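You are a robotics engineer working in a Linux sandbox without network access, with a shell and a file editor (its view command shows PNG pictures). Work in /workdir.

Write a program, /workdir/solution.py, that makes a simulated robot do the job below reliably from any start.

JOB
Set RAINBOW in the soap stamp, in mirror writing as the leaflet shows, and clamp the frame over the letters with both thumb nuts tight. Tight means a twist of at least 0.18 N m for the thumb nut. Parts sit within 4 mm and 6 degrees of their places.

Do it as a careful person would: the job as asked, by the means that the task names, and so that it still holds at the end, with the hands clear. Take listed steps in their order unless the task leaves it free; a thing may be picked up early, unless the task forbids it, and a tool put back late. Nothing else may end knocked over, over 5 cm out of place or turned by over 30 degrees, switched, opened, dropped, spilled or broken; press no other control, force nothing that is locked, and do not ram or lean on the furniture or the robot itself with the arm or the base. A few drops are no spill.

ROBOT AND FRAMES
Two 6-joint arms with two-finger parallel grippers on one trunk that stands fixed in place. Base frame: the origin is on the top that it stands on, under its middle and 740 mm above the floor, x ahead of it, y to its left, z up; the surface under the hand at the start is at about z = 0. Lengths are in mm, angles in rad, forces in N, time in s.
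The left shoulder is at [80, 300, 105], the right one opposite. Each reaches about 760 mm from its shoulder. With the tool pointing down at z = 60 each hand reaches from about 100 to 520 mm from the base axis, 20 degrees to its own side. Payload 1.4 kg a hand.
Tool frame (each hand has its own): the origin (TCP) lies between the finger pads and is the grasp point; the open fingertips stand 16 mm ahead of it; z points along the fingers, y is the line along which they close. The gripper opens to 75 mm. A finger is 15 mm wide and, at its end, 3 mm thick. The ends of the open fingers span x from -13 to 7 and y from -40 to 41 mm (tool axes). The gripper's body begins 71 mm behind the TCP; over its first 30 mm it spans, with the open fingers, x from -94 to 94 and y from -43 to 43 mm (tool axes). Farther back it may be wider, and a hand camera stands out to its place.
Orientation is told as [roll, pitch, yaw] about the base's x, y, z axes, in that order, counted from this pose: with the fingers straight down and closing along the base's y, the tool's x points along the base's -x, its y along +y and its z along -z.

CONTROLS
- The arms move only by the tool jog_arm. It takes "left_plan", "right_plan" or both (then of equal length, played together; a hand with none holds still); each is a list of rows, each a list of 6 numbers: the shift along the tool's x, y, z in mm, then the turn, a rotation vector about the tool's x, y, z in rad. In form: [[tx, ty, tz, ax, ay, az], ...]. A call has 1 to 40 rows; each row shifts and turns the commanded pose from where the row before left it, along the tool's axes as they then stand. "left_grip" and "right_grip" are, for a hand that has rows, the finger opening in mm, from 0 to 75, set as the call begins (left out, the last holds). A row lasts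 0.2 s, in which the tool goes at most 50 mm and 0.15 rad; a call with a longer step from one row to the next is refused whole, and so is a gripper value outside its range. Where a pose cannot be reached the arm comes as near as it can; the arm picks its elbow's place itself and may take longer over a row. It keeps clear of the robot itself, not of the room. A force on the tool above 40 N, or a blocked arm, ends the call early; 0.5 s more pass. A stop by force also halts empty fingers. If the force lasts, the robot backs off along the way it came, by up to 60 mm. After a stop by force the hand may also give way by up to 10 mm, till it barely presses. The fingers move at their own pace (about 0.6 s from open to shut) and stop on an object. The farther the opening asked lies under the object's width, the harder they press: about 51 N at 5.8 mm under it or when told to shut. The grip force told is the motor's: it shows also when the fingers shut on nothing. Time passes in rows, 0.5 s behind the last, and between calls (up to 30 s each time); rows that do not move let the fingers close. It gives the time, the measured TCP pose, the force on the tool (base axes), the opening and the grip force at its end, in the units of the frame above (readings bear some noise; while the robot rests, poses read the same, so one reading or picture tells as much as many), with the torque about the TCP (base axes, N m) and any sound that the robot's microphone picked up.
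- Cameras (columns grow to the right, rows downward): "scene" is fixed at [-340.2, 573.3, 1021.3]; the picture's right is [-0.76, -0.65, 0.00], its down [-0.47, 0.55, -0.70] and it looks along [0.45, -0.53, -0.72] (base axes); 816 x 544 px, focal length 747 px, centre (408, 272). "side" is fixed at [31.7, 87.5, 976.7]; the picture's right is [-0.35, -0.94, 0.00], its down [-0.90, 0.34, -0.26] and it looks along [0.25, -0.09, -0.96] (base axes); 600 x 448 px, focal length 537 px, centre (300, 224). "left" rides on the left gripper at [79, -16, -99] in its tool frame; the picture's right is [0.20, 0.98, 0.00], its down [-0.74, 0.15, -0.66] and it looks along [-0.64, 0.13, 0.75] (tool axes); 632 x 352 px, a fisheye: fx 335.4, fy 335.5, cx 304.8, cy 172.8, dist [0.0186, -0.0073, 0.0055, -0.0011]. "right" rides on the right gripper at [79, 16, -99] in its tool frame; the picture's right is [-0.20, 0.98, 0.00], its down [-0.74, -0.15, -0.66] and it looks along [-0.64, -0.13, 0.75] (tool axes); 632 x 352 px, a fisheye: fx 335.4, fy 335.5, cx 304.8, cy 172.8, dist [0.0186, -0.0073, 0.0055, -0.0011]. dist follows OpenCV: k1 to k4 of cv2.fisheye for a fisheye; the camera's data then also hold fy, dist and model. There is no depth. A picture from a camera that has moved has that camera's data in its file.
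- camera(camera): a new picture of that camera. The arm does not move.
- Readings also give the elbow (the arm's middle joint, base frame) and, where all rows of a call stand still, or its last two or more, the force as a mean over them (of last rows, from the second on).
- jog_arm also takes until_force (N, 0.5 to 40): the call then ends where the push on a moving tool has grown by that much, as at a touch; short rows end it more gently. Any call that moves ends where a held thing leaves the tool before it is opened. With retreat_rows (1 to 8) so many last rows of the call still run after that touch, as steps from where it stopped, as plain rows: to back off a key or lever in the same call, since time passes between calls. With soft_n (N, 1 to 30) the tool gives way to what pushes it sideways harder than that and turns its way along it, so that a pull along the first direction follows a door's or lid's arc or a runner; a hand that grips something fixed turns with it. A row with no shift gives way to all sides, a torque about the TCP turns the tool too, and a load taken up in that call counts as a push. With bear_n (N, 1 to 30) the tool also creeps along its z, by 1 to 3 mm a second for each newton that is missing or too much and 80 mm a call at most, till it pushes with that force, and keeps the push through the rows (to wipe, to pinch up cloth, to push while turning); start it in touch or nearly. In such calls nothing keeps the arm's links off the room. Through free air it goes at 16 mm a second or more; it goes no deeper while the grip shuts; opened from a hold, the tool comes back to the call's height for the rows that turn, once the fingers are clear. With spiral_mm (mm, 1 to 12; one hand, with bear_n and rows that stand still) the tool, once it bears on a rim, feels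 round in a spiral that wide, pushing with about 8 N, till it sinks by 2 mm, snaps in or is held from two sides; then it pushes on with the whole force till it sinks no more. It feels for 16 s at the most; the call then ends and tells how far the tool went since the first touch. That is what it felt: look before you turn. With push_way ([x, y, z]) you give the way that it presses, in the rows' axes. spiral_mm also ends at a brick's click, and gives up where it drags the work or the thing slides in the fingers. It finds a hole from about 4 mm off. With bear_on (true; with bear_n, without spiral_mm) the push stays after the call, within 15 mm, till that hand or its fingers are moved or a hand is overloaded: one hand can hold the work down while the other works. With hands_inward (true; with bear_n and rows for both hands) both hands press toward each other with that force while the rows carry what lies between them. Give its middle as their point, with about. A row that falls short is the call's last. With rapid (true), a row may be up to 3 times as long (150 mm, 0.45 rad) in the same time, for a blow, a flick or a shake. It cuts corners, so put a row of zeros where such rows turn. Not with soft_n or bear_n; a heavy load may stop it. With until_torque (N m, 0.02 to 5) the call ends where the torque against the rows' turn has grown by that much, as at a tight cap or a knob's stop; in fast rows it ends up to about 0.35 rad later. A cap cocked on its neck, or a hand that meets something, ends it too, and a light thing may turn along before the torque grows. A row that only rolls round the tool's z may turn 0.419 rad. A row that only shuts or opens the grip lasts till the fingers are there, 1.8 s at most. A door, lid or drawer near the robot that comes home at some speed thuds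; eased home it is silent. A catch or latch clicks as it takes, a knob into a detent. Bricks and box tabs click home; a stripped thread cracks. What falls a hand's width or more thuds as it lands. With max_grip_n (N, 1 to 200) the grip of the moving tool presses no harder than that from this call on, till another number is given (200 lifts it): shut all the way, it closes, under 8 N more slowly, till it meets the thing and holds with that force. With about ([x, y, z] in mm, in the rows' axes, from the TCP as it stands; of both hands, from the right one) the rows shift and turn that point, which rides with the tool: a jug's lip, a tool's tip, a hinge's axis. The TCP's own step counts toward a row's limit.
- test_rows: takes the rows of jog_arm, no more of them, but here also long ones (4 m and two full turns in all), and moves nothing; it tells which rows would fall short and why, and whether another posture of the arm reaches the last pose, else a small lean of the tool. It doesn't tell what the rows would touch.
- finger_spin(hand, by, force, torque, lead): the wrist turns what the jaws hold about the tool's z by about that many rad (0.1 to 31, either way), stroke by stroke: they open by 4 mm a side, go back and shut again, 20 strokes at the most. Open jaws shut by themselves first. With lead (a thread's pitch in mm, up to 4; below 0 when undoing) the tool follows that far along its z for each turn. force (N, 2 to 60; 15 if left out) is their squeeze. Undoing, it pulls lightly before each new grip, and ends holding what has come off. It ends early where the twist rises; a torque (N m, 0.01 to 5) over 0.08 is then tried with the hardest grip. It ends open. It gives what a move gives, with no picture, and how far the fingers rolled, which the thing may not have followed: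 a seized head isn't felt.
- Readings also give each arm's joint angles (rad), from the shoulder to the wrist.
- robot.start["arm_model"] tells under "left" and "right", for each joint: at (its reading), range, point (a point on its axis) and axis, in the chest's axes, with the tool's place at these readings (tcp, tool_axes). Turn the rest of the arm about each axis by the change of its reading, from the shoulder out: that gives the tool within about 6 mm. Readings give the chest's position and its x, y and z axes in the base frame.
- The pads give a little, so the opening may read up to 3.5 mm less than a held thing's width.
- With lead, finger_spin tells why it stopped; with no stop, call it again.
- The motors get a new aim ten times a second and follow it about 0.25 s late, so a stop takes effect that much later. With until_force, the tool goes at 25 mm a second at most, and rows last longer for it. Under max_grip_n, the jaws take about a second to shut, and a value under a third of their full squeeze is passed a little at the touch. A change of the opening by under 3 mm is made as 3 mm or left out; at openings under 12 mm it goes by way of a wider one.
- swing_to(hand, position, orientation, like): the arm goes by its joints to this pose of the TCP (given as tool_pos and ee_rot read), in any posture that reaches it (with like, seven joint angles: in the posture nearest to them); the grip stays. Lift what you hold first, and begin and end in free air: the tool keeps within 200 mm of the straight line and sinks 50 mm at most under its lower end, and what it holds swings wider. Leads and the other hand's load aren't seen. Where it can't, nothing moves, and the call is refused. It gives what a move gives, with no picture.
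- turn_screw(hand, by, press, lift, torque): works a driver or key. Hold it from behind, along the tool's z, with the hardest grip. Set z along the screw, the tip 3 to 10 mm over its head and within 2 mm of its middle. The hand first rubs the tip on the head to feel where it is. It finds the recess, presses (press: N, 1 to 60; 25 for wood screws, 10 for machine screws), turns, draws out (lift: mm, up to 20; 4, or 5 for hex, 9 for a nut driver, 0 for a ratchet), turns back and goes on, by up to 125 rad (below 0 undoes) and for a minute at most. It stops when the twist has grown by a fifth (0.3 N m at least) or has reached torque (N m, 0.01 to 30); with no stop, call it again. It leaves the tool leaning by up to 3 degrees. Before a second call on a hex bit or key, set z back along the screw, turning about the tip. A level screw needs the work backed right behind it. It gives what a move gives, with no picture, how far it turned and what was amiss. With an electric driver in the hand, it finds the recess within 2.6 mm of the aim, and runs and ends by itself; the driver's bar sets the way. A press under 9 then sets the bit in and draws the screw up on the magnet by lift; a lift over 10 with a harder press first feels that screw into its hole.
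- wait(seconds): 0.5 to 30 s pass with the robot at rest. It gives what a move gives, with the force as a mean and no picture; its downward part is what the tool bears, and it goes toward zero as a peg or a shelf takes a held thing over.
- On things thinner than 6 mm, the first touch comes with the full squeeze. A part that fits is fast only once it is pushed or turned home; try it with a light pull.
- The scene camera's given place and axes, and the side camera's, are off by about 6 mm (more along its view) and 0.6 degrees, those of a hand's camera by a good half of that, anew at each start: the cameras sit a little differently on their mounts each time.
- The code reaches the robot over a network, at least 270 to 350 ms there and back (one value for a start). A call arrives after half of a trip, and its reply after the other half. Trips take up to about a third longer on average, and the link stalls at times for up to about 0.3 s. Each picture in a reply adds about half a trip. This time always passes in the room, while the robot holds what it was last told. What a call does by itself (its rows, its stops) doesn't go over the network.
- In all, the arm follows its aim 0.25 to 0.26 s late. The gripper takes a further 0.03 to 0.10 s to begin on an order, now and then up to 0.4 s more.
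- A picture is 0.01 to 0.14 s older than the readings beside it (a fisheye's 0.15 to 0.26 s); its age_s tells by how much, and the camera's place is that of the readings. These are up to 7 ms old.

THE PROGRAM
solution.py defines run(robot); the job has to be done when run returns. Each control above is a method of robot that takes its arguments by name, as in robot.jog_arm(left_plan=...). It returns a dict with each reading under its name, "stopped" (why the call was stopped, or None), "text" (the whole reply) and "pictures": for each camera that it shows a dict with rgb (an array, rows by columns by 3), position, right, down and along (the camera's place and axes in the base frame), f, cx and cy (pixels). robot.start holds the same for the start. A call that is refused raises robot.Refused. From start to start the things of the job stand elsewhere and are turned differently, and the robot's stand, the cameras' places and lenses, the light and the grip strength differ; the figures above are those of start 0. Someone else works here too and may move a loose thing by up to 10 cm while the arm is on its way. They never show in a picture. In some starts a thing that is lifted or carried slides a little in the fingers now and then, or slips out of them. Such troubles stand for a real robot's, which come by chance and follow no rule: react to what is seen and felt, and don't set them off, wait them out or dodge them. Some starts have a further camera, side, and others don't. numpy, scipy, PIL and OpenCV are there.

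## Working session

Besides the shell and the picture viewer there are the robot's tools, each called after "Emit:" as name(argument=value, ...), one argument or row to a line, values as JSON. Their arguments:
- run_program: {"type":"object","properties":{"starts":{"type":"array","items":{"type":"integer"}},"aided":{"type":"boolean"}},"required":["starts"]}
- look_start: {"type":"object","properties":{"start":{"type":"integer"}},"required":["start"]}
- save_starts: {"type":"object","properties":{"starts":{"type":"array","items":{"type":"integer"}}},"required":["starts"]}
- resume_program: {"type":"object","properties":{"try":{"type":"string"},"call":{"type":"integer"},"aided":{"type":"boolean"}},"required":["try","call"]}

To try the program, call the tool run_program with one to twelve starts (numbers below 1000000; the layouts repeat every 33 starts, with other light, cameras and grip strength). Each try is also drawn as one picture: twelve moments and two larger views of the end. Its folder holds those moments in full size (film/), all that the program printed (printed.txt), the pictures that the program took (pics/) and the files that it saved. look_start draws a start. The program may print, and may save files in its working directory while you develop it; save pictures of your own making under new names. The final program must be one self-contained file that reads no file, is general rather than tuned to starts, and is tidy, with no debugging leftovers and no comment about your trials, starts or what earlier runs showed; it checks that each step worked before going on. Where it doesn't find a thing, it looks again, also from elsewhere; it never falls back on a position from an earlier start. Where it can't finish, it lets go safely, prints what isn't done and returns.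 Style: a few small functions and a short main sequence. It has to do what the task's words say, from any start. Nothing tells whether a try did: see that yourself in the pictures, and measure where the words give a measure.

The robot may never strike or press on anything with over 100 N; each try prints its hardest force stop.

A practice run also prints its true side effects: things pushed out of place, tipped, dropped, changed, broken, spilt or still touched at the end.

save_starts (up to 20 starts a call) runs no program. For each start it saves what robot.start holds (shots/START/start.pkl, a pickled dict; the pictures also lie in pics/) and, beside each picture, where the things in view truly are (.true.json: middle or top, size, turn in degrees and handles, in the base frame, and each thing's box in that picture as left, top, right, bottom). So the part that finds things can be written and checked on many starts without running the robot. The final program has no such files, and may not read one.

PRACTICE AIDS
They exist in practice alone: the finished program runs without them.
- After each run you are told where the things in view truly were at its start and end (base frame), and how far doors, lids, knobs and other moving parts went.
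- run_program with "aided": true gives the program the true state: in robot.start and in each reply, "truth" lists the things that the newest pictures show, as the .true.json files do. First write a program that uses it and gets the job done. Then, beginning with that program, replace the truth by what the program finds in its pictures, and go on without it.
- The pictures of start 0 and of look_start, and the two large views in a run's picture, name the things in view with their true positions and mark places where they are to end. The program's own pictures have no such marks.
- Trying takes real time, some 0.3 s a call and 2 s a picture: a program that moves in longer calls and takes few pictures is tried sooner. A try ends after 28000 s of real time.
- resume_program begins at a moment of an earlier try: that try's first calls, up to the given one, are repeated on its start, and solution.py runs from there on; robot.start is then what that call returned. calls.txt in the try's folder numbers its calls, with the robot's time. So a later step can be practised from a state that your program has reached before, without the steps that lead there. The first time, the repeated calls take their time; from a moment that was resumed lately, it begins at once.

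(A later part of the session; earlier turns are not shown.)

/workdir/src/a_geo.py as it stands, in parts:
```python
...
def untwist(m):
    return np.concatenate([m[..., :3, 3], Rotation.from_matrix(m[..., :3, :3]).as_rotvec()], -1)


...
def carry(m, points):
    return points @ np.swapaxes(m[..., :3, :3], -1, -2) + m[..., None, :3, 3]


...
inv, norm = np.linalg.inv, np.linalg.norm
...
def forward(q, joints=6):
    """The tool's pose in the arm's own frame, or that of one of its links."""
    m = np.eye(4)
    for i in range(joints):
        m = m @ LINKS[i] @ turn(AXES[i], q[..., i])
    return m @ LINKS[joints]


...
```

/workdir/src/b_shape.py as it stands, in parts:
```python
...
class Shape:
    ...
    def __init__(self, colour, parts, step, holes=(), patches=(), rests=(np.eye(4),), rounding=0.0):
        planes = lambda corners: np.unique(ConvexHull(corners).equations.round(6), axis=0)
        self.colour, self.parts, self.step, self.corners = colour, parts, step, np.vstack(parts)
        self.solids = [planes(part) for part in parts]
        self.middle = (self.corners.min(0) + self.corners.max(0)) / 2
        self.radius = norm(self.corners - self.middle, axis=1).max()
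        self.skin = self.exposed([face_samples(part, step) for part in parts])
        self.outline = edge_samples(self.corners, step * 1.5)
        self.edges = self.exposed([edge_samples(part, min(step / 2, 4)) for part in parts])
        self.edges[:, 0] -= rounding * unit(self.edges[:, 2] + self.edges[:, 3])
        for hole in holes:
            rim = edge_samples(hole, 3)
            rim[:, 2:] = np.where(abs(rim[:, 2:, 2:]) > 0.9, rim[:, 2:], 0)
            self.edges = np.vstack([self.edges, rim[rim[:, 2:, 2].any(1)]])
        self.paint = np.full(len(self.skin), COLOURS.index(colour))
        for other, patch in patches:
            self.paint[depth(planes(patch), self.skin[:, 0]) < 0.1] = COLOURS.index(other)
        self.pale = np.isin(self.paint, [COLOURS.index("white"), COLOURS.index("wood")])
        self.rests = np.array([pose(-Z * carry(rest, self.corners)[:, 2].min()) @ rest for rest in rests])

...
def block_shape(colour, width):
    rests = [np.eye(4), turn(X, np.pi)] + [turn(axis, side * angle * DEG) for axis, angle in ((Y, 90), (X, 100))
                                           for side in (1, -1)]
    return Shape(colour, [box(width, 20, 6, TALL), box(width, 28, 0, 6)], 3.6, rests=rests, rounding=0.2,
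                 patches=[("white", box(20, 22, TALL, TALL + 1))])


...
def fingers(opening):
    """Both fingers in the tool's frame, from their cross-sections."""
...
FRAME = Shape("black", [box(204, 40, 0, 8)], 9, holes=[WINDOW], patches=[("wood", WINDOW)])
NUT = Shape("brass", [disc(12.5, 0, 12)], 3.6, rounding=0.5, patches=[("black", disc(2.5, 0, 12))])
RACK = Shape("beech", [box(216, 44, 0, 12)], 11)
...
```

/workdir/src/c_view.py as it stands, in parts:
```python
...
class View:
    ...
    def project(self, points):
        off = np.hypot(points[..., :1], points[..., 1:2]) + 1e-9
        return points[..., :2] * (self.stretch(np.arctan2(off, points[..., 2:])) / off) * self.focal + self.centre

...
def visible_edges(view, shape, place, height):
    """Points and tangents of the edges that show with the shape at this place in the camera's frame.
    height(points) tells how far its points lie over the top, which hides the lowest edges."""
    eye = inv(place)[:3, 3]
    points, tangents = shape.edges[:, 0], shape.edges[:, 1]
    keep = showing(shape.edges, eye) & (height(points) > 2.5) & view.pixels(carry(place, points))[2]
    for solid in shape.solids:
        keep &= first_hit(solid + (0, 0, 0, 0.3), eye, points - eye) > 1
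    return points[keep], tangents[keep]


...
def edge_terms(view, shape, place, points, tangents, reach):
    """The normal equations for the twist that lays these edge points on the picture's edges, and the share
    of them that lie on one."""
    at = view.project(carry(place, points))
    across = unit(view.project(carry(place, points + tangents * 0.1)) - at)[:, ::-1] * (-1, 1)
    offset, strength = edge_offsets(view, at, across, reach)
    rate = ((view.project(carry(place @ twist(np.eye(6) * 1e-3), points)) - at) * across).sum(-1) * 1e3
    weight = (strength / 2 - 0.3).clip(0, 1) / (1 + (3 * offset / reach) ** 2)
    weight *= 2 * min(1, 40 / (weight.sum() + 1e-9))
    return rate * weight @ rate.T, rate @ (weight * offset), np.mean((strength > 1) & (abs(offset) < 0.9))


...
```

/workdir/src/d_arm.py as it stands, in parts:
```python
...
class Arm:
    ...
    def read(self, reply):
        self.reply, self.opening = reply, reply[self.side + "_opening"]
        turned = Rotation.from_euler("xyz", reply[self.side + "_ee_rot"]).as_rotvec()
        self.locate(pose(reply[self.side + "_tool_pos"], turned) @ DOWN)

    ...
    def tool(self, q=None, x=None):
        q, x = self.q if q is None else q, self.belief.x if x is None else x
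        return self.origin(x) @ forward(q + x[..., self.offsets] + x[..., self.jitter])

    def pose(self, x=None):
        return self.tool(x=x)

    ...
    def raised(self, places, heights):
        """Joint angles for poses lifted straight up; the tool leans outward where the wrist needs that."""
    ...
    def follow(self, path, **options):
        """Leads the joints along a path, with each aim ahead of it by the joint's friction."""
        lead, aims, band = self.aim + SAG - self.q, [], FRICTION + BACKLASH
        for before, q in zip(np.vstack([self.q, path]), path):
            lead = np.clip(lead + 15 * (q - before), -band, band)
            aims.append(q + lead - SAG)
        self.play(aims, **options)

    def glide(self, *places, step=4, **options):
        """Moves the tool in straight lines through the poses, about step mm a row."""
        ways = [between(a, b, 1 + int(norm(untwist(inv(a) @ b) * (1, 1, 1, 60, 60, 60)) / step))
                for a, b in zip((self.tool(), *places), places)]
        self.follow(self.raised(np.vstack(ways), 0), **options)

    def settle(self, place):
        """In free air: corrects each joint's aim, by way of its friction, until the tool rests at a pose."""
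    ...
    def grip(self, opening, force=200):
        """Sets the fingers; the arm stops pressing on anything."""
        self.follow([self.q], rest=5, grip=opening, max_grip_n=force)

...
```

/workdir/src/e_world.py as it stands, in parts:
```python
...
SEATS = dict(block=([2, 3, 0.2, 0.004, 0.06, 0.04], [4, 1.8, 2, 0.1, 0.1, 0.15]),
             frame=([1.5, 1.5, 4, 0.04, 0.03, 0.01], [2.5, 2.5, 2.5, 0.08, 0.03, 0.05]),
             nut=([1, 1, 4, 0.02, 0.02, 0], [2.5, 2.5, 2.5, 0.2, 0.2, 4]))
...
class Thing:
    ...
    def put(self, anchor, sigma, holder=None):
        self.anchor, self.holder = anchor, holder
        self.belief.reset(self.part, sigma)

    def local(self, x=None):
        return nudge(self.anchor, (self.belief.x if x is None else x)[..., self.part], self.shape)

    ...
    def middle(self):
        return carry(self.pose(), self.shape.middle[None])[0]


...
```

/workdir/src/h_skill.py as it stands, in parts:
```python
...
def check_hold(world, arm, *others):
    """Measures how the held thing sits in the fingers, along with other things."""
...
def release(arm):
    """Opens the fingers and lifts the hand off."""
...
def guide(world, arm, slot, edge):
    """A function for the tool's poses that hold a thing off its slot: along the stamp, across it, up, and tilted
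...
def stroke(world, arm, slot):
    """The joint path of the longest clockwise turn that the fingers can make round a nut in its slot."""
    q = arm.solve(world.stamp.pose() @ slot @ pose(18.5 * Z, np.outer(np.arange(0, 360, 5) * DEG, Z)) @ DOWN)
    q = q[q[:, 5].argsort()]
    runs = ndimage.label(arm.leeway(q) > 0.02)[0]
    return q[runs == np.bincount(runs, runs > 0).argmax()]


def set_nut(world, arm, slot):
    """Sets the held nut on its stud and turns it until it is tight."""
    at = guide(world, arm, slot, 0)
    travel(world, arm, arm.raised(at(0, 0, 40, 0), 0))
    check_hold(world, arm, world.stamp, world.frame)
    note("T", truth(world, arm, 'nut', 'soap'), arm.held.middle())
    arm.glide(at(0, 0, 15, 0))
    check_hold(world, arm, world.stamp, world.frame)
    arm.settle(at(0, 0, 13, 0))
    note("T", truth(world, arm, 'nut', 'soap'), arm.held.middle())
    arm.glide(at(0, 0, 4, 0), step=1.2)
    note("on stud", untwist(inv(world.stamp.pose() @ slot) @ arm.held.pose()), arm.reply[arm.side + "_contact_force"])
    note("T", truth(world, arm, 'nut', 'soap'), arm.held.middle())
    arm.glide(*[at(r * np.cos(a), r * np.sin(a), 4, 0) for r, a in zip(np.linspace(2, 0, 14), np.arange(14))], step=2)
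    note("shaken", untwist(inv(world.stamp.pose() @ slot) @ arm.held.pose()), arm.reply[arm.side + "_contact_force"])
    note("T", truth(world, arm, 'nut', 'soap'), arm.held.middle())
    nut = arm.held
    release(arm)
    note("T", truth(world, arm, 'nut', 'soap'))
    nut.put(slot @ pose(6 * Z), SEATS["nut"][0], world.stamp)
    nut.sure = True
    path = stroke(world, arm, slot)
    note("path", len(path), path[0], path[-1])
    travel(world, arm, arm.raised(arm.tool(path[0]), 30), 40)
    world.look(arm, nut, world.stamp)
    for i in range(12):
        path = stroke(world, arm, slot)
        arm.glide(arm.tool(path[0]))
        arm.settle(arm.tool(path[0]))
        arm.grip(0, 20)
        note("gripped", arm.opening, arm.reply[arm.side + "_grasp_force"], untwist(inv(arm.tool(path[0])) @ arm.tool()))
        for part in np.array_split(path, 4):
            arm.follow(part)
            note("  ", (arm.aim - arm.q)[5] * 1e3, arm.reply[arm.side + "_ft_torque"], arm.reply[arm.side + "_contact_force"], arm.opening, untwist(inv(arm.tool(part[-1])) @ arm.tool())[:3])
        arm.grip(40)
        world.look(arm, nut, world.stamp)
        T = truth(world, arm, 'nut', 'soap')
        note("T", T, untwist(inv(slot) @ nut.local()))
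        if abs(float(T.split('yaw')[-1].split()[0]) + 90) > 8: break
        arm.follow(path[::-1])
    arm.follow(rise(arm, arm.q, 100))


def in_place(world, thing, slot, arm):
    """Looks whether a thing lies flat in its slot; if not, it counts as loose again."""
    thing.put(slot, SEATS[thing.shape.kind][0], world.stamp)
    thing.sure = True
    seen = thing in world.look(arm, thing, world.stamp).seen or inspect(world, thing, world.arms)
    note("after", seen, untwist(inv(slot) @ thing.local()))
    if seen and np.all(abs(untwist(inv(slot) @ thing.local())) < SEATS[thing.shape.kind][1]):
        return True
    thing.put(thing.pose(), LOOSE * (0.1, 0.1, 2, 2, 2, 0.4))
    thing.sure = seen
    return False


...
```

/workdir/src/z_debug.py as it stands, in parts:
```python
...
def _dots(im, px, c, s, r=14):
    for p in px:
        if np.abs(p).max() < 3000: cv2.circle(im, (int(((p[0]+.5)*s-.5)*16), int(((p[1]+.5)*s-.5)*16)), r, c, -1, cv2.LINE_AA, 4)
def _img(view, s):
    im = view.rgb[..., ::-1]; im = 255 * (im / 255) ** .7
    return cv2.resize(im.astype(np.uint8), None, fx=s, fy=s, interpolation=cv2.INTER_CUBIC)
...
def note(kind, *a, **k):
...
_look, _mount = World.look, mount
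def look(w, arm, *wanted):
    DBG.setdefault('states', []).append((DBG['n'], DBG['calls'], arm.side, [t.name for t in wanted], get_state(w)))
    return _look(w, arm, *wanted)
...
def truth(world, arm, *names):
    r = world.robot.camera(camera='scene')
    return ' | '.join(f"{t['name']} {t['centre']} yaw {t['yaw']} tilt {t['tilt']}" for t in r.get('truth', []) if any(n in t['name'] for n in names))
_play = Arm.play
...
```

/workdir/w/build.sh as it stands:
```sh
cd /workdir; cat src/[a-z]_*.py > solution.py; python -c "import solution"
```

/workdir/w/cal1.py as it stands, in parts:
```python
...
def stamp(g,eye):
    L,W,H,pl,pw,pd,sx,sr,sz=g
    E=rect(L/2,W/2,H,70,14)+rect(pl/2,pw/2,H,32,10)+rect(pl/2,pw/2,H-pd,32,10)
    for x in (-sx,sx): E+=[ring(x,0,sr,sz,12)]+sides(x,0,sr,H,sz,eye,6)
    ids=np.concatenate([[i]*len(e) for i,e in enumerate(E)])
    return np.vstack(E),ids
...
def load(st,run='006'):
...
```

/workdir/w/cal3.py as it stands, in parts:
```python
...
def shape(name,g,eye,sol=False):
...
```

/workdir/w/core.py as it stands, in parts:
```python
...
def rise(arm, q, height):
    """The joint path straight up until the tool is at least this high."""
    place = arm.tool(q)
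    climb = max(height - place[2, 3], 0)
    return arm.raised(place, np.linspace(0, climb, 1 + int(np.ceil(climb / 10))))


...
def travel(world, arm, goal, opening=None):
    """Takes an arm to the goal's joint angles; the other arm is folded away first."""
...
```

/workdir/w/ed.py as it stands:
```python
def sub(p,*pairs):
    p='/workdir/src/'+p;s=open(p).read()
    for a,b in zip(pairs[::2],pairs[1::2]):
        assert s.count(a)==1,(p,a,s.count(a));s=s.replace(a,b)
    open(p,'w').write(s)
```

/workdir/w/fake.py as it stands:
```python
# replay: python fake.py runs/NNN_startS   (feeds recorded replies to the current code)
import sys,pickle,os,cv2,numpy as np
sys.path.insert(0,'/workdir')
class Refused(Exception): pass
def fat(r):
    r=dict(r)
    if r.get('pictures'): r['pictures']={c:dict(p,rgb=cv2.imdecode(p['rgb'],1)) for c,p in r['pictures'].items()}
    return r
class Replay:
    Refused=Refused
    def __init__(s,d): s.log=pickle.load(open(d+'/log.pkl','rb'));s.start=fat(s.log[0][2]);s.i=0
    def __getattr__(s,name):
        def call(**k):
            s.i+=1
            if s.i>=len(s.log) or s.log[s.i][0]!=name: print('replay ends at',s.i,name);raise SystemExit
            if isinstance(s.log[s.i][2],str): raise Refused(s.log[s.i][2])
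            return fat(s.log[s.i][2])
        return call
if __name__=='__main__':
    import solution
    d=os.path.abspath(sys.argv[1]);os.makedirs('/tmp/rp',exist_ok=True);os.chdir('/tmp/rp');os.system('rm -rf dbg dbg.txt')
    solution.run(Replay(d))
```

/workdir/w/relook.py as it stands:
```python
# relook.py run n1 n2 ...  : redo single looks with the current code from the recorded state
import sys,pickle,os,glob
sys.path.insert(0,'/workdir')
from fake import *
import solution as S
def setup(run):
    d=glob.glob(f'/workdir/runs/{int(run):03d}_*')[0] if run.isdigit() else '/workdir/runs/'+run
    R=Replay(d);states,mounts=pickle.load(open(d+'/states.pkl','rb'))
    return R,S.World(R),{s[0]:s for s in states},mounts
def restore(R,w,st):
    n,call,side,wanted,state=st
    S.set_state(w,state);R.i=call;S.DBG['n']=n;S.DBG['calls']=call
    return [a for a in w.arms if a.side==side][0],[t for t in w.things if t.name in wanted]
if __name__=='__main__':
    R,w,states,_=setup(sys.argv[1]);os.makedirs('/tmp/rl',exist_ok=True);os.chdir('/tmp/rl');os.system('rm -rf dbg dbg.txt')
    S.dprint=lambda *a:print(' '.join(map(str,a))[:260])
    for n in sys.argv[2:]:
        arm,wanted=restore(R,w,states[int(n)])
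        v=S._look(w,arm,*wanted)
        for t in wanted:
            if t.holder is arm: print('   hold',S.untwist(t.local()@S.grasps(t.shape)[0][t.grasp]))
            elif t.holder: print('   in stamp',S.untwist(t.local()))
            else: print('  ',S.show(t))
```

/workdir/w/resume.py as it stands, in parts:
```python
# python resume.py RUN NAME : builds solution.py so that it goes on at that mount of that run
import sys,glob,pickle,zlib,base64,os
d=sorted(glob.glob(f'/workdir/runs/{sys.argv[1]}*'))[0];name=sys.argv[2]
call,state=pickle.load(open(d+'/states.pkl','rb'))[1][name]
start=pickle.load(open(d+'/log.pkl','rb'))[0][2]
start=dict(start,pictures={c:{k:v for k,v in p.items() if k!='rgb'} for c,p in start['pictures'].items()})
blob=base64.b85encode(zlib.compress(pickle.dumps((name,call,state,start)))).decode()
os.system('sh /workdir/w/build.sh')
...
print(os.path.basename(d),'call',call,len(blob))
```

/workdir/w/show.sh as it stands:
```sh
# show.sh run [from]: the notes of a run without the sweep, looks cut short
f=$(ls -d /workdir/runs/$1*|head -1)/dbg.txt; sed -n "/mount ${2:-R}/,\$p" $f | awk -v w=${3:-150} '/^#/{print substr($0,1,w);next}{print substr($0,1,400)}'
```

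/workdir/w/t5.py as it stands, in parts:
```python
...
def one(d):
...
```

```bash
cd /workdir/w; python - <<'EOF'
from ed import sub
sub('b_shape.py',"rounding=0.2,","rounding=0.3,","rounding=0.5,","rounding=0.7,")
s=open('fake.py').read().replace("dict(p,rgb=cv2.imdecode(p['rgb'],1))","dict(p,rgb=cv2.imdecode(p['rgb'],1)) if 'rgb' in p else p");open('fake.py','w').write(s)
sub('d_arm.py',"rest=5, grip=opening","rest=9, grip=opening")
sub('z_debug.py',"""' | '.join(f"{t['name']} {t['centre']} yaw {t['yaw']} tilt {t['tilt']}" for t in r.get('truth', []) if any(n in t['name'] for n in names))""",
"""' | '.join(f"{t['name'][:5]} {[int(c) for c in t['centre']]} yaw {t['yaw']} t{t['tilt']}" for t in r.get('truth', []) if any(n in t['name'] for n in names) and norm(t['centre'] - arm.tool()[:3, 3]) < 130)""")
p='/workdir/src/h_skill.py';s=open(p).read()
a=s.index('def set_nut');b=s.index('def in_place')
s=s[:a]+'''def set_nut(world, arm, slot):
    """Sets the held nut on its stud and turns it until it is tight."""
    at = guide(world, arm, slot, 0)
    travel(world, arm, arm.raised(at(0, 0, 40, 0), 0))
    check_hold(world, arm, world.stamp, world.frame)
    note("T", truth(world, arm, 'nut', 'body'), arm.held.middle())
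    arm.glide(at(0, 0, 17, 0))
    check_hold(world, arm, world.stamp, world.frame)
    arm.settle(at(5.5, 0, 13, 0))
    note("T", truth(world, arm, 'nut', 'body'), arm.held.middle())
    arm.glide(at(5.5, 0, 5, 0), step=1.2)
    rel = lambda: untwist(inv(world.stamp.pose() @ pose(slot[:3, 3])) @ arm.held.pose())[:3]
    note("on stud", rel(), arm.reply[arm.side + "_contact_force"], truth(world, arm, 'nut', 'body'))
    ways = [at(r * np.cos(a), r * np.sin(a), 5, 0) for r, a in zip(np.linspace(5.5, 0, 42), np.arange(42) * 0.6)]
    for i in range(0, 42, 7):
        arm.glide(*ways[i:i + 7], step=2)
        note("shaken", rel(), arm.reply[arm.side + "_contact_force"], truth(world, arm, 'nut', 'body'))
    arm.glide(at(0, 0, 2, 0), step=1.2)
    note("pressed", rel(), arm.reply[arm.side + "_contact_force"], truth(world, arm, 'nut', 'body'))
    nut = arm.held
    release(arm)
    note("T", truth(world, arm, 'nut', 'body'))
    nut.put(slot @ pose(6 * Z), SEATS["nut"][0], world.stamp)
    nut.sure = True
    path = stroke(world, arm, slot)
    note("path", len(path), path[0], path[-1])
    travel(world, arm, arm.raised(arm.tool(path[0]), 30), 40)
    world.look(arm, nut, world.stamp)
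    for i in range(14):
        path = stroke(world, arm, slot)
        arm.glide(arm.tool(path[0]))
        arm.grip(0, 20)
        note("gripped", arm.opening, arm.reply[arm.side + "_grasp_force"], untwist(inv(arm.tool(path[0])) @ arm.tool())[:3])
        if arm.opening < 20: break
        out = []
        for part in np.array_split(path, 4):
            arm.follow(part)
            out.append(f'{(arm.aim - arm.q)[5] * 1e3:.0f}/{arm.reply[arm.side + "_ft_torque"][2]}/{arm.opening}')
        arm.grip(40)
        world.look(arm, nut, world.stamp, world.frame)
        T = truth(world, arm, 'nut', 'body')
        note("T", *out, T, untwist(inv(slot) @ nut.local())[:3])
        if abs(float(T.split('yaw')[-1].split()[0]) + 90) > 8: break
        arm.follow(path[::-1])
    arm.follow(rise(arm, arm.q, 100))
    raise SystemExit


'''+s[b:]
open(p,'w').write(s)
EOF
sh build.sh; OMP_NUM_THREADS=1 python relook.py 20 2 3 | grep hold; python resume.py 019 "nut 1"
```

```text
   hold [ 0.02 -0.    0.48 -0.   -0.   -0.  ]
   hold [-3.48 -0.25  2.1   0.    0.    0.  ]
019_start0 call 284 228468
```

Emit:
resume_program(
  try="019_start0",
  call=284,
  aided=true,
)

```text
start 0: the program crashed; ended at 983 s after 10 calls; force stops 0; side effects: none; picture: runs/021_start0/film.png
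truly, at the start (base frame, mm): red letter block middle [395.0, -165.0, 15.0], turned 26.0 degrees; orange letter block middle [330.0, 1.0, 15.0], turned -125.0 degrees; yellow letter block middle [261.0, 106.0, 15.0], turned 154.0 degrees; green letter block middle [150.0, 113.0, 15.0], turned -136.0 degrees; teal letter block middle [381.0, -101.0, 15.0], turned 165.0 degrees; blue letter block middle [76.0, -103.0, 15.0], turned 0.0 degrees; purple letter block middle [217.0, 20.0, 15.0], turned 8.0 degrees; clamp frame middle [292.0, -329.0, 4.0], turned -5.0 degrees; thumb nut middle [306.0, 121.0, 6.0], turned 64.0 degrees; thumb nut middle [146.0, -212.0, 6.0], turned 5.0 degrees; red soap arch middle [298.0, -442.0, 27.0], turned -86.0 degrees; letter rack middle [315.0, -140.0, 6.0], turned -90.0 degrees; stamp leaflet middle [552.0, -106.0, 133.0], turned -93.0 degrees; soap stamp body middle [217.0, -140.0, 20.0], turned -90.0 degrees; green soap arch middle [213.0, -458.0, 17.0], turned -94.0 degrees; yellow soap arch middle [355.0, -600.0, 20.0], turned -93.0 degrees
truly, at the end (base frame, mm): red letter block middle [216.0, -183.0, 31.0], turned -90.0 degrees; orange letter block middle [216.0, -170.0, 31.0], turned -90.0 degrees; yellow letter block middle [216.0, -158.0, 31.0], turned 90.0 degrees; green letter block middle [216.0, -146.0, 31.0], turned -90.0 degrees; teal letter block middle [216.0, -132.0, 31.0], turned -90.0 degrees; blue letter block middle [216.0, -119.0, 31.0], turned 90.0 degrees; purple letter block middle [216.0, -103.0, 31.0], turned -90.0 degrees; clamp frame middle [216.0, -142.0, 27.0], turned 90.0 degrees; thumb nut middle [306.0, 121.0, 6.0], turned 64.0 degrees; thumb nut middle [146.0, -212.0, 6.0], turned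 5.0 degrees; soap stamp body middle [216.0, -141.0, 20.0], turned -90.0 degrees; letter rack middle [315.0, -140.0, 6.0], turned -90.0 degrees; green soap arch middle [213.0, -458.0, 17.0], turned -94.0 degrees; red soap arch middle [298.0, -442.0, 27.0], turned -86.0 degrees; rainbow mould middle [240.0, -600.0, 20.0], turned -90.0 degrees; stamp leaflet middle [552.0, -106.0, 133.0], turned -93.0 degrees
nut 1 is not where it was
nut 1 is not where it was
nut 1 is not where it was
nut 1 is not where it was
nut 1 is not where it was
cpu 6
Traceback (most recent call last):
  File "solution.py", line 1363, in run
    try: _run(tap)
         ~~~~^^^^^
  File "solution.py", line 1301, in run
    mount(world, nut, pose((x, 0, 31), np.outer(np.arange(0, 360, 20) * DEG, Z)), set_nut, 3 * DEG)
    ~~~~~^^^^^^^^^^^^^^^^^^^^^^^^^^^^^^^^^^^^^^^^^^^^^^^^^^^^^^^^^^^^^^^^^^^^^^^^^^^^^^^^^^^^^^^^^^
  File "solution.py", line 1388, in mount
    return _mount(w, thing, *a, **k)
  File "solution.py", line 1282, in mount
    raise Trouble(f"{thing.name} could not be put in its place")
<run_path>.Trouble: nut 1 could not be put in its place
```

```bash
cd /workdir; sh w/show.sh 021 "nut 1" 0 | grep -v '^$' | cut -c1-200 | head -70
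```

```text
==== mount nut 1 at call 284
plan nut 1 right 37 direct cost=5.8 direct=5.8 least=5.4 tool=[[-0.0, 0.0, -1.0], [0.0, -0.0, 18.0]]
trouble nut 1 is not where it was
plan nut 1 right 37 direct cost=5.8 direct=5.8 least=5.4 tool=[[-0.0, 0.0, -1.0], [0.0, -0.0, 18.0]]
trouble nut 1 is not where it was
plan nut 1 right 42 direct cost=6.1 direct=6.1 least=5.4 tool=[[-0.0, 0.0, -1.0], [0.0, -0.0, 18.0]]
trouble nut 1 is not where it was
plan nut 1 right 47 direct cost=6.1 direct=6.1 least=5.4 tool=[[-0.0, 0.0, -1.0], [0.0, -0.0, 18.0]]
trouble nut 1 is not where it was
plan nut 1 right 37 direct cost=6.2 direct=6.2 least=5.4 tool=[[-0.0, 0.0, -1.0], [0.0, -0.0, 18.0]]
trouble nut 1 is not where it was
```

```bash
cd /workdir; grep '^#' runs/021_start0/dbg.txt | cut -c1-200; cd w; OMP_NUM_THREADS=1 python relook.py 20 0 1 2 3
```

```text
#0 c286 look r [ 145. -213.   74.] ['nut 1']: rack .42m.55/1/.78/5
#1 c288 look r [ 144. -214.   71.] ['nut 1']: rack .43m.56/1/.80/0
#2 c290 look r [ 144. -212.   72.] ['nut 1']: rack .48m.58/.91/.80/0
#3 c292 look r [ 146. -212.   74.] ['nut 1']: rack .52m.45/.37/.74/0
#4 c294 look r [ 144. -213.   72.] ['nut 1']: rack .42m.55/1/.77/0
#0 c285 look r [ 145. -214.   74.] ['nut 1']: rack .43m.56/1/.76/5
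   nut 1:[ 144.6 -212.4    6. ] yaw -32.5 tilt 0.0
#1 c290 look r [ 146. -212.   72.] ['nut 1']: rack .42m.57/.99/.86/0
   nut 1:[ 144.8 -212.4    6. ] yaw -35.6 tilt 0.0
#2 c295 look r [ 215. -230.   88.] ['stamp', 'frame', 'nut 1']: frame .89m.68/.49/.93/1 rack .47m.56/.92/.77/0
   stamp:[ 215.5 -142.2   20.5] yaw -89.8 tilt 0.5
   in stamp [ 1.1   0.55 23.03 -0.01  0.    0.  ]
   hold [ 0.02 -0.    0.48 -0.   -0.   -0.  ]
#3 c298 look r [ 212. -228.   67.] ['stamp', 'frame', 'nut 1']: frame .91m.70/.56/.97/3 rack .44m.54/.87/.77/1
   stamp:[ 215.4 -141.9   20.5] yaw -89.8 tilt 0.5
   in stamp [ 0.71  0.55 23.09 -0.01  0.01  0.  ]
   hold [-3.48 -0.25  2.1   0.    0.    0.  ]
```

```bash
cd /workdir/w; python - <<'EOF'
from ed import sub
sub('c_view.py',"solid + (0, 0, 0, 0.3), eye","solid + (0, 0, 0, 0.8), eye")
EOF
sh build.sh; export OMP_NUM_THREADS=1; python relook.py 20 0 2 3 | grep -v "in stamp"; python t9.py 19 | sed 's/.*ray/ray/' | cut -d' ' -f2 | paste -s; python resume.py 019 "nut 1"
```

```text
#0 c285 look r [ 145. -214.   73.] ['nut 1']: rack .43m.56/1/.76/5 nut 1 .86m.75/1/.72/12
   nut 1:[ 144.9 -213.     9.2] yaw -32.2 tilt 0.2
#2 c295 look r [ 215. -230.   88.] ['stamp', 'frame', 'nut 1']: nut 1 .75m.68/.91/.92/4 frame .89m.67/.49/.93/1 rack .47m.56/.92/.77/0
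   stamp:[ 215.5 -142.2   20.5] yaw -89.8 tilt 0.5
   hold [-1.7  -0.02 -0.26  0.   -0.03  0.  ]
#3 c298 look r [ 212. -228.   67.] ['stamp', 'frame', 'nut 1']: nut 1 .80m.69/.91/.88/4 frame .91m.70/.56/.97/3 rack .44m.54/.87/.77/1
   stamp:[ 215.4 -141.9   20.5] yaw -89.8 tilt 0.5
   hold [-2.09 -0.11  0.31  0.   -0.04  0.  ]
0.1	1.0	1.2	0.6	-0.2	-1.3	0.9	1.5	1.7	0.3	2.3	1.2	-0.2	-0.3	-0.5	0.2	-2.2	-0.9	-0.9	0.2	-0.5
019_start0 call 284 228468
```

```bash
cd /workdir/w; python - <<'EOF'
from ed import sub
sub('b_shape.py',"rounding=0.3,","rounding=0.25,","rounding=0.7,","rounding=0.4,",
"self.colour, self.parts, self.step, self.corners = colour, parts, step, np.vstack(parts)",
"self.colour, self.parts, self.step, self.rounding = colour, parts, step, rounding\n        self.corners = np.vstack(parts)")
sub('c_view.py','''    of them that lie on one."""''','''    of them that lie on one. Rounded edges make the shape's size, and so its distance, uncertain."""''',
"""    return rate * weight @ rate.T, rate @ (weight * offset), np.mean((strength > 1) & (abs(offset) < 0.9))""",
"""    farther = place[:3, 3] @ place[:3, :3] @ rate[:3] * shape.rounding / 10
    weight = np.diag(weight) - np.outer(weight * farther, weight * farther) / (1 + weight @ farther ** 2)
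    support = np.mean((strength > 1) & (abs(offset) < max(0.9, 170 / norm(place[:3, 3]))))
    return rate @ weight @ rate.T, rate @ weight @ offset, support""")
EOF
sh build.sh; export OMP_NUM_THREADS=1; python relook.py 20 0 2 3 | grep -v "in stamp"; python t9.py 19 | sed 's/.*ray/ray/' | cut -d' ' -f2 | paste -s; python resume.py 019 "nut 1"; cat t5.py | head -40
```

```text
#0 c285 look r [ 145. -214.   74.] ['nut 1']: rack .43m.56/1/.76/5 nut 1 .91m.78/1/.55/1
   nut 1:[ 144.7 -211.6    6.1] yaw -37.8 tilt 0.1
#2 c295 look r [ 215. -230.   88.] ['stamp', 'frame', 'nut 1']: nut 1 .72m.67/.93/.87/3 frame .89m.67/.49/.93/1 rack .47m.56/.92/.77/0
   stamp:[ 215.5 -142.2   20.5] yaw -89.8 tilt 0.5
   hold [-1.42  0.04 -0.7   0.01 -0.02 -0.  ]
#3 c298 look r [ 212. -228.   67.] ['stamp', 'frame', 'nut 1']: nut 1 .86m.73/.91/.92/2 frame .91m.70/.56/.98/3 rack .44m.54/.87/.77/1
   stamp:[ 215.4 -141.9   20.5] yaw -89.8 tilt 0.5
   hold [-3.34 -0.33  2.04  0.   -0.04  0.  ]
-0.6	1.3	3.7	3.0	1.8	0.7	2.9	2.3	3.1	2.1	4.8	3.0	0.8	1.3	0.3	1.1	-2.2	-0.9	-0.9	-0.3	1.2
019_start0 call 284 228468
import sys;sys.path.insert(0,'/workdir')
from off import *
import solution as S
def one(d):
    o='/tmp/o/'+os.path.basename(d);os.system(f'rm -rf {o}; mkdir -p {o}');R=Pics(d);os.chdir(o);S.DBG['n']=0;w=S.World(R);O=true_poses(R.st);V=[];t0=time.time()
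    for i,arm in enumerate(R.each(w)):
        V.append(w.look(arm))
        if len(V)==11: w.chart(V);V=[]
        if i==21: break
    r=[]
    for t in w.things:
        if t.anchor is None: r.append(t.name+'?');continue
        T=O[t.name] if 'nut' not in t.name else min(O['nut 1'],O['nut 2'],key=lambda M:norm(M[:3,3]-t.middle()))
        e=t.middle()-carry(T,t.shape.middle[None])[0];ro=np.degrees(untwist(inv(T)@t.pose())[3:]);yaw=ro[2] if t.name in 'RABW' or t.name=='stamp' else (ro[2]+90)%180-90
        r.append(f"{t.name}{'' if t.sure else '~'}({e[0]:.0f},{e[1]:.0f},{e[2]:.0f}"+(f" {yaw:.0f}°" if 'nut' not in t.name else '')+(f" tilt{np.degrees(np.arccos(t.pose()[2,2])):.0f}" if t.pose()[2,2]<.997 else '')+')')
    pickle.dump(S.DBG.pop('letters',[]),open('letters.pkl','wb'))
    print(R.st,' '.join(r),'rej',open('dbg.txt').read().count('!!'),round(time.time()-t0),flush=True)
if __name__=='__main__':
    from multiprocessing import Pool
    Pool(2).map(one,[os.path.abspath(d) for g in sys.argv[1:] for d in sorted(glob.glob('../runs/'+g))],1)
```

Emit:
resume_program(
  try="019_start0",
  call=284,
  aided=true,
)

```text
start 0: the program crashed; ended at 1026 s after 23 calls; force stops 0; side effects: none; picture: runs/022_start0/film.png
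truly, at the start (base frame, mm): red letter block middle [395.0, -165.0, 15.0], turned 26.0 degrees; orange letter block middle [330.0, 1.0, 15.0], turned -125.0 degrees; yellow letter block middle [261.0, 106.0, 15.0], turned 154.0 degrees; green letter block middle [150.0, 113.0, 15.0], turned -136.0 degrees; teal letter block middle [381.0, -101.0, 15.0], turned 165.0 degrees; blue letter block middle [76.0, -103.0, 15.0], turned 0.0 degrees; purple letter block middle [217.0, 20.0, 15.0], turned 8.0 degrees; clamp frame middle [292.0, -329.0, 4.0], turned -5.0 degrees; thumb nut middle [306.0, 121.0, 6.0], turned 64.0 degrees; thumb nut middle [146.0, -212.0, 6.0], turned 5.0 degrees; red soap arch middle [298.0, -442.0, 27.0], turned -86.0 degrees; letter rack middle [315.0, -140.0, 6.0], turned -90.0 degrees; stamp leaflet middle [552.0, -106.0, 133.0], turned -93.0 degrees; soap stamp body middle [217.0, -140.0, 20.0], turned -90.0 degrees; green soap arch middle [213.0, -458.0, 17.0], turned -94.0 degrees; yellow soap arch middle [355.0, -600.0, 20.0], turned -93.0 degrees
truly, at the end (base frame, mm): red letter block middle [216.0, -183.0, 31.0], turned -90.0 degrees; orange letter block middle [216.0, -170.0, 31.0], turned -90.0 degrees; yellow letter block middle [216.0, -158.0, 31.0], turned 90.0 degrees; green letter block middle [216.0, -146.0, 31.0], turned -90.0 degrees; teal letter block middle [216.0, -132.0, 31.0], turned -90.0 degrees; blue letter block middle [216.0, -119.0, 31.0], turned 90.0 degrees; purple letter block middle [216.0, -103.0, 31.0], turned -90.0 degrees; clamp frame middle [216.0, -142.0, 27.0], turned 90.0 degrees; thumb nut middle [306.0, 121.0, 6.0], turned 64.0 degrees; thumb nut middle [146.0, -212.0, 6.0], turned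 5.0 degrees; soap stamp body middle [216.0, -141.0, 20.0], turned -90.0 degrees; letter rack middle [315.0, -140.0, 6.0], turned -90.0 degrees; green soap arch middle [213.0, -458.0, 17.0], turned -94.0 degrees; red soap arch middle [298.0, -442.0, 27.0], turned -86.0 degrees; rainbow mould middle [240.0, -600.0, 20.0], turned -90.0 degrees; stamp leaflet middle [552.0, -106.0, 133.0], turned -93.0 degrees
nut 1 is not where it was
nut 1 is not where it was
nut 1 is not where it was
nut 1 is not where it was
the right arm was stopped: out of reach
cpu 12
Traceback (most recent call last):
  File "solution.py", line 1367, in run
    try: _run(tap)
         ~~~~^^^^^
  File "solution.py", line 1305, in run
    mount(world, nut, pose((x, 0, 31), np.outer(np.arange(0, 360, 20) * DEG, Z)), set_nut, 3 * DEG)
    ~~~~~^^^^^^^^^^^^^^^^^^^^^^^^^^^^^^^^^^^^^^^^^^^^^^^^^^^^^^^^^^^^^^^^^^^^^^^^^^^^^^^^^^^^^^^^^^
  File "solution.py", line 1392, in mount
    return _mount(w, thing, *a, **k)
  File "solution.py", line 1286, in mount
    raise Trouble(f"{thing.name} could not be put in its place")
<run_path>.Trouble: nut 1 could not be put in its place
```

```bash
cd /workdir; sh w/show.sh 022 "nut 1" 0 | grep -v '^$' | cut -c1-200 | head -70
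```

```text
==== mount nut 1 at call 284
plan nut 1 right 37 direct cost=5.8 direct=5.8 least=5.4 tool=[[-0.0, 0.0, -1.0], [0.0, -0.0, 18.0]]
trouble nut 1 is not where it was
plan nut 1 right 37 direct cost=5.8 direct=5.8 least=5.4 tool=[[-0.0, 0.0, -1.0], [0.0, -0.0, 18.0]]
trouble nut 1 is not where it was
plan nut 1 right 37 direct cost=5.9 direct=5.9 least=5.4 tool=[[-0.0, 0.0, -1.0], [0.0, -0.0, 18.0]]
trouble nut 1 is not where it was
plan nut 1 right 37 direct cost=5.9 direct=5.9 least=5.4 tool=[[-0.0, 0.0, -1.0], [0.0, -0.0, 18.0]]
trouble nut 1 is not where it was
plan nut 1 right 67 direct cost=6.1 direct=6.1 least=5.4 tool=[[-0.0, -0.0, -1.0], [0.0, 0.0, 18.0]]
   c307 jog_arm: None | 
trouble the right arm was stopped: out of reach
```

```bash
cd /workdir; grep '^#' runs/022_start0/dbg.txt | cut -c1-160; grep -c . runs/022_start0/dbg.txt; cd w; cat > t10.py <<'EOF'
# how far the tool (by readings) moves during the calls that shut the grip
import sys,pickle,glob,numpy as np
sys.path.insert(0,'/workdir');import solution as S
d=glob.glob(f'/workdir/runs/{int(sys.argv[1]):03d}_*')[0]
for c,side,q0,aim0,aims,q1,f,k,t in pickle.load(open(d+'/plays.pkl','rb')):
    if k.get('grip')==0: print(c,side[0],(S.forward(q1)[:3,3]-S.forward(q0)[:3,3]).round(1),'aim',((aims[-1]-aim0)*1e3).round(),f)
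EOF
OMP_NUM_THREADS=1 python t10.py 19; grep -E '^(grip|hold|plan|trouble)' ../runs/019_start0/dbg.txt | cut -c1-130 | awk '!(/^hold/ && p~/^hold/){print}{p=$0}'
```

```text
#0 c286 look r [ 146. -213.   74.] ['nut 1']: rack .44m.56/1/.76/5 nut 1!! .87m.76/1/.28/1 ?nut 1[145,-211].80 nut 1!! .87m.77/1/.37/0
#1 c288 look r [ 144. -213.  113.] ['nut 1']: stamp!! .10m.21/.25/.85/0 ?nut 1[145,-212].84 nut 1!! .91m.82/1/.43/0 ?nut 1[302,-64].41
#2 c290 look r [ 144. -213.  116.] ['nut 1']: rack .52m.52/.67/.70/0 ?nut 1[144,-211].86 nut 1 .92m.84/1/.88/1
#3 c292 look r [ 145. -212.   72.] ['nut 1']: rack .43m.57/.92/.92/2 nut 1!! .89m.77/1/.43/1 ?nut 1[145,-212].81 nut 1!! .91m.79/1/.52/1
#4 c294 look r [ 145. -213.  113.] ['nut 1']: stamp!! .14m.24/.26/.90/1 ?nut 1[145,-212].85 nut 1 .90m.82/1/.60/0
#5 c296 look r [ 144. -214.   71.] ['nut 1']: rack .43m.55/1/.76/2 nut 1!! .90m.77/1/.40/0 ?nut 1[144,-211].80 nut 1!! .90m.78/1/.43/0
#6 c298 look r [ 144. -213.  113.] ['nut 1']: stamp!! .20m.26/.28/.86/1 ?nut 1[145,-212].84 nut 1 .91m.81/1/.60/0
#7 c300 look r [ 145. -213.   74.] ['nut 1']: rack .51m.57/.85/.78/0 nut 1!! .89m.78/1/.35/1 ?nut 1[144,-211].82 nut 1!! .89m.79/1/.33/1
#8 c302 look r [ 145. -214.  115.] ['nut 1']: stamp!! .11m.22/.25/.91/1 ?nut 1[144,-212].84 nut 1!! .92m.82/1/.58/0 ?nut 1[303,-94].43
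#9 c304 look r [ 146. -213.  116.] ['nut 1']: rack .55m.53/.67/.73/2 ?nut 1[144,-210].86 nut 1 .93m.84/1/.95/1
#10 c306 look r [ 145. -211.   72.] ['nut 1']: rack .48m.57/.91/.77/2 nut 1 .89m.77/1/.52/0
23
66 r [ 1.  -0.2  0.3] aim [ 0.  0.  0.  0.  0. -1.] [0.3, -0.4, -0.3]
86 r [ 0.1 -0.3 -0.1] aim [1. 1. 0. 0. 0. 0.] [3.1, 4.0, 0.4]
107 r [-1.1  0.6  0.3] aim [  0. -15.   7.   0.   0.   0.] [0.0, -3.2, -0.5]
131 r [0.4 0.5 0. ] aim [ 0. 10.  7. -3.  0.  0.] [0.0, 1.6, 0.3]
149 r [0.  0.2 0.4] aim [1. 8. 0. 0. 0. 0.] [-1.7, -2.1, 0.6]
173 r [ 2.   1.1 -0. ] aim [ 0.  0. 11.  0. -2.  2.] [1.1, -0.5, -0.2]
194 r [1.3 0.4 0.1] aim [  0. -10.   0.   1.  -3.   7.] [-3.8, -2.1, 1.3]
212 r [-0.   0.8  1. ] aim [ 0.  0.  1. -2. -3.  0.] [-0.7, -0.7, 0.0]
234 r [-0.4  0.7 -0. ] aim [-1.  3.  0.  0. -4.  0.] [0.6, -0.3, -1.0]
255 r [1.5 0.1 0.2] aim [  0.   0.   6.  21. -13.   0.] [-0.1, -0.3, -0.7]
267 r [-0.3  1.6 -0.1] aim [ 0.  0. -5.  5.  0.  0.] [2.4, -1.3, 0.1]
295 r [ 0.4  0.7 -0.2] aim [0. 0. 0. 1. 0. 0.] [-1.7, -0.8, 7.4]
plan R right 312 direct cost=1.8 direct=1.8 least=1.2 tool=[[0.0, 0.0, -1.0], [0.0, 1.5, 31.0]]
grip R [-1.14  1.81  0.66 -0.01  0.   -0.  ]
hold R 12.2 [ 0.12 -0.08  0.97 -0.   -0.05 -0.  ]
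plan A right 524 direct cost=3.4 direct=3.4 least=2.8 tool=[[-0.0, 0.0, -1.0], [-5.5, 0.0, 31.0]]
grip A [-0.01 -0.58  1.    0.    0.    0.  ]
hold A 18.9 [ 0.62 -0.05 -2.56  0.   -0.01 -0.  ]
plan I right 552 direct cost=4.0 direct=4.0 least=3.7 tool=[[-0.0, 0.0, -1.0], [-3.5, 0.0, 31.0]]
grip I [ 0.54  0.61 -0.79 -0.    0.   -0.  ]
hold I 18.9 [-1.08  0.05 -0.67  0.   -0.01  0.  ]
plan N right 524 direct cost=5.9 direct=5.9 least=5.7 tool=[[-0.0, 0.0, -1.0], [-5.5, 0.0, 31.0]]
grip N [ 1.12 -0.37  3.43  0.    0.   -0.  ]
trouble the fingers missed N
plan N right 524 direct cost=5.6 direct=5.6 least=5.4 tool=[[-0.0, 0.0, -1.0], [-5.5, 0.0, 31.0]]
grip N [ 0.38  0.19  0.53  0.    0.   -0.  ]
hold N 18.9 [-0.55  0.02 -2.2   0.   -0.02  0.01]
plan B right 524 direct cost=2.9 direct=2.9 least=2.4 tool=[[-0.0, 0.0, -1.0], [-3.5, 0.0, 31.0]]
grip B [ 0.31  0.1   0.69  0.   -0.    0.  ]
hold B 18.9 [ 0.49 -0.08 -1.65  0.   -0.   -0.  ]
plan B right 524 direct cost=3.6 direct=3.6 least=2.4 tool=[[-0.0, 0.0, -1.0], [-3.5, 0.0, 31.0]]
grip B [ 0.21  0.6  -0.58  0.    0.   -0.  ]
hold B 18.9 [-1.   -0.18 -3.52 -0.   -0.07  0.01]
plan O right 524 direct cost=2.4 direct=2.4 least=2.1 tool=[[-0.0, 0.0, -1.0], [-5.5, 0.0, 31.0]]
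grip O [ 0.12  0.12 -0.17 -0.   -0.   -0.  ]
hold O 19.2 [-0.53  0.05 -0.07  0.01 -0.   -0.  ]
plan W right 516 direct cost=5.5 direct=5.5 least=2.0 tool=[[0.3, -0.0, -1.0], [-7.9, 0.0, 29.2]]
grip W [ 0.65  0.05  0.48 -0.    0.    0.  ]
hold W 19.2 [-2.1  -0.11 -0.96 -0.01 -0.    0.01]
plan frame right 2 direct cost=4.6 direct=4.6 least=4.2 tool=[[0.0, 0.0, -1.0], [-0.0, 0.0, 18.0]]
grip frame [ 2.29 -0.06  0.34 -0.    0.01 -0.  ]
trouble the right arm was stopped: stopped in row 9 (right hand): the held thing left the tool; the commanded pose is now the meas
plan frame right 7 direct cost=4.6 direct=4.6 least=4.2 tool=[[-0.0, 0.0, -1.0], [0.0, -0.0, 18.0]]
grip frame [ 0.49 -0.16  0.17  0.    0.   -0.  ]
hold frame 39.2 [-0.19  0.23  0.48  0.    0.02 -0.  ]
plan nut 1 right 37 direct cost=5.8 direct=5.8 least=5.4 tool=[[-0.0, 0.0, -1.0], [0.0, -0.0, 18.0]]
trouble the right arm was stopped: out of reach
plan nut 1 right 37 direct cost=5.7 direct=5.7 least=5.3 tool=[[-0.0, 0.0, -1.0], [0.0, -0.0, 18.0]]
grip nut 1 [ 0.66  0.24  0.19 -0.   -0.    0.01]
hold nut 1 24.1 [-2.78 -0.16  0.55  0.    0.02  0.  ]
```

```bash
cd /workdir/w; python - <<'EOF'
from ed import sub
sub('b_shape.py',"rounding=0.25,","rounding=0.2,","rounding=0.4,","rounding=0.35,")
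sub('c_view.py',"""    farther = place[:3, 3] @ place[:3, :3] @ rate[:3] * shape.rounding / 10
    weight = np.diag(weight) - np.outer(weight * farther, weight * farther) / (1 + weight @ farther ** 2)
    support = np.mean((strength > 1) & (abs(offset) < max(0.9, 170 / norm(place[:3, 3]))))
    return rate @ weight @ rate.T, rate @ weight @ offset, support""",
"""    farther = place[:3, 3] @ place[:3, :3] @ rate[:3] * shape.rounding ** 2 / 3.5
    unexplained = np.eye(len(at)) - np.outer(farther, weight * farther) / (1 + weight @ farther ** 2)
    offset = unexplained @ offset
    return rate * weight @ unexplained @ rate.T, rate @ (weight * offset), np.mean((strength > 1) & (abs(offset) < 0.9))""")
EOF
sh build.sh; export OMP_NUM_THREADS=1; python relook.py 22 0 3 5 7 | grep '^#' | cut -c1-150; python relook.py 20 2 | cut -c1-150; python t9.py 19 | sed 's/.*ray/ray/' | cut -d' ' -f2 | paste -s
cat > /tmp/v.py <<'EOF'
import sys;sys.path.insert(0,'/workdir/w')
from relook import *
R,w,states,_=setup('19');os.chdir('/tmp/rl');S.dprint=lambda *a:None;S._save=lambda *a:None
for c in range(128,134):
    n,k,r=R.log[c];print(c,n,r.get('right_tool_pos'),r.get('right_opening'),[(x['centre'],x['yaw'],x['tilt']) for x in r['truth'] if x['name'].startswith('green l')])
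ims=[]
for n in (25,29,47,51):
    arm,wanted=restore(R,w,states[n]);v=S._look(w,arm,*wanted);im=S._img(v,4)
    cam=S.inv(v.place(w.belief.x))
    S._dots(im,v.project(S.carry(cam@arm.tool(),S.fingers(round(arm.opening)).edges[:,0])),(0,0,255),4,20)
    S._dots(im,v.project(S.carry(cam@arm.held.pose(),arm.held.shape.edges[:,0])),(0,255,0),4,16)
    ims.append(im[70*4:220*4,235*4:365*4])
cv2.imwrite('/tmp/a.png',np.vstack([np.hstack(ims[:2]),np.hstack(ims[2:])]))
EOF
python /tmp/v.py
```

```text
#0 c285 look r [ 146. -213.   74.] ['nut 1']: rack .44m.56/1/.76/5 nut 1 .87m.76/1/.75/1
#3 c291 look r [ 145. -212.   72.] ['nut 1']: rack .43m.57/.92/.92/2 nut 1 .89m.77/1/.65/0
#5 c295 look r [ 144. -214.   71.] ['nut 1']: rack .43m.55/1/.76/2 nut 1 .90m.77/1/.67/0
#7 c299 look r [ 145. -213.   74.] ['nut 1']: rack .51m.57/.85/.78/0 nut 1 .89m.78/1/.80/1
#2 c295 look r [ 215. -230.   88.] ['stamp', 'frame', 'nut 1']: nut 1 .72m.67/.93/.78/3 frame .89m.66/.49/.93/1 rack .47m.56/.92/.77/0
   stamp:[ 215.5 -142.2   20.5] yaw -89.8 tilt 0.5
   in stamp [ 1.1   0.57 23.   -0.01  0.    0.  ]
   hold [-1.44  0.03 -0.68  0.01 -0.02 -0.  ]
-1.0	1.4	3.4	2.6	1.4	0.4	2.6	2.2	2.8	1.9	4.4	2.6	0.6	1.0	0.2	1.0	-2.2	-0.9	-0.9	-0.2	1.3
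128 jog_arm [149.9, 129.4, 29.5] 33.9 [([150.0, 113.0, 15.0], -136.0, 0)]
129 jog_arm [150.2, 129.8, 26.7] 33.9 [([150.0, 113.0, 15.0], -136.0, 0)]
130 jog_arm [150.0, 128.3, 27.3] 33.9 [([150.0, 113.0, 15.0], -136.0, 0)]
131 jog_arm [150.4, 128.8, 27.3] 26.9 [([151.0, 112.0, 15.0], -136.0, 0)]
132 jog_arm [150.5, 128.6, 27.6] 33.9 [([151.0, 112.0, 15.0], -136.0, 0)]
133 jog_arm [150.9, 127.4, 76.5] 33.9 [([151.0, 112.0, 15.0], -136.0, 0)]
```

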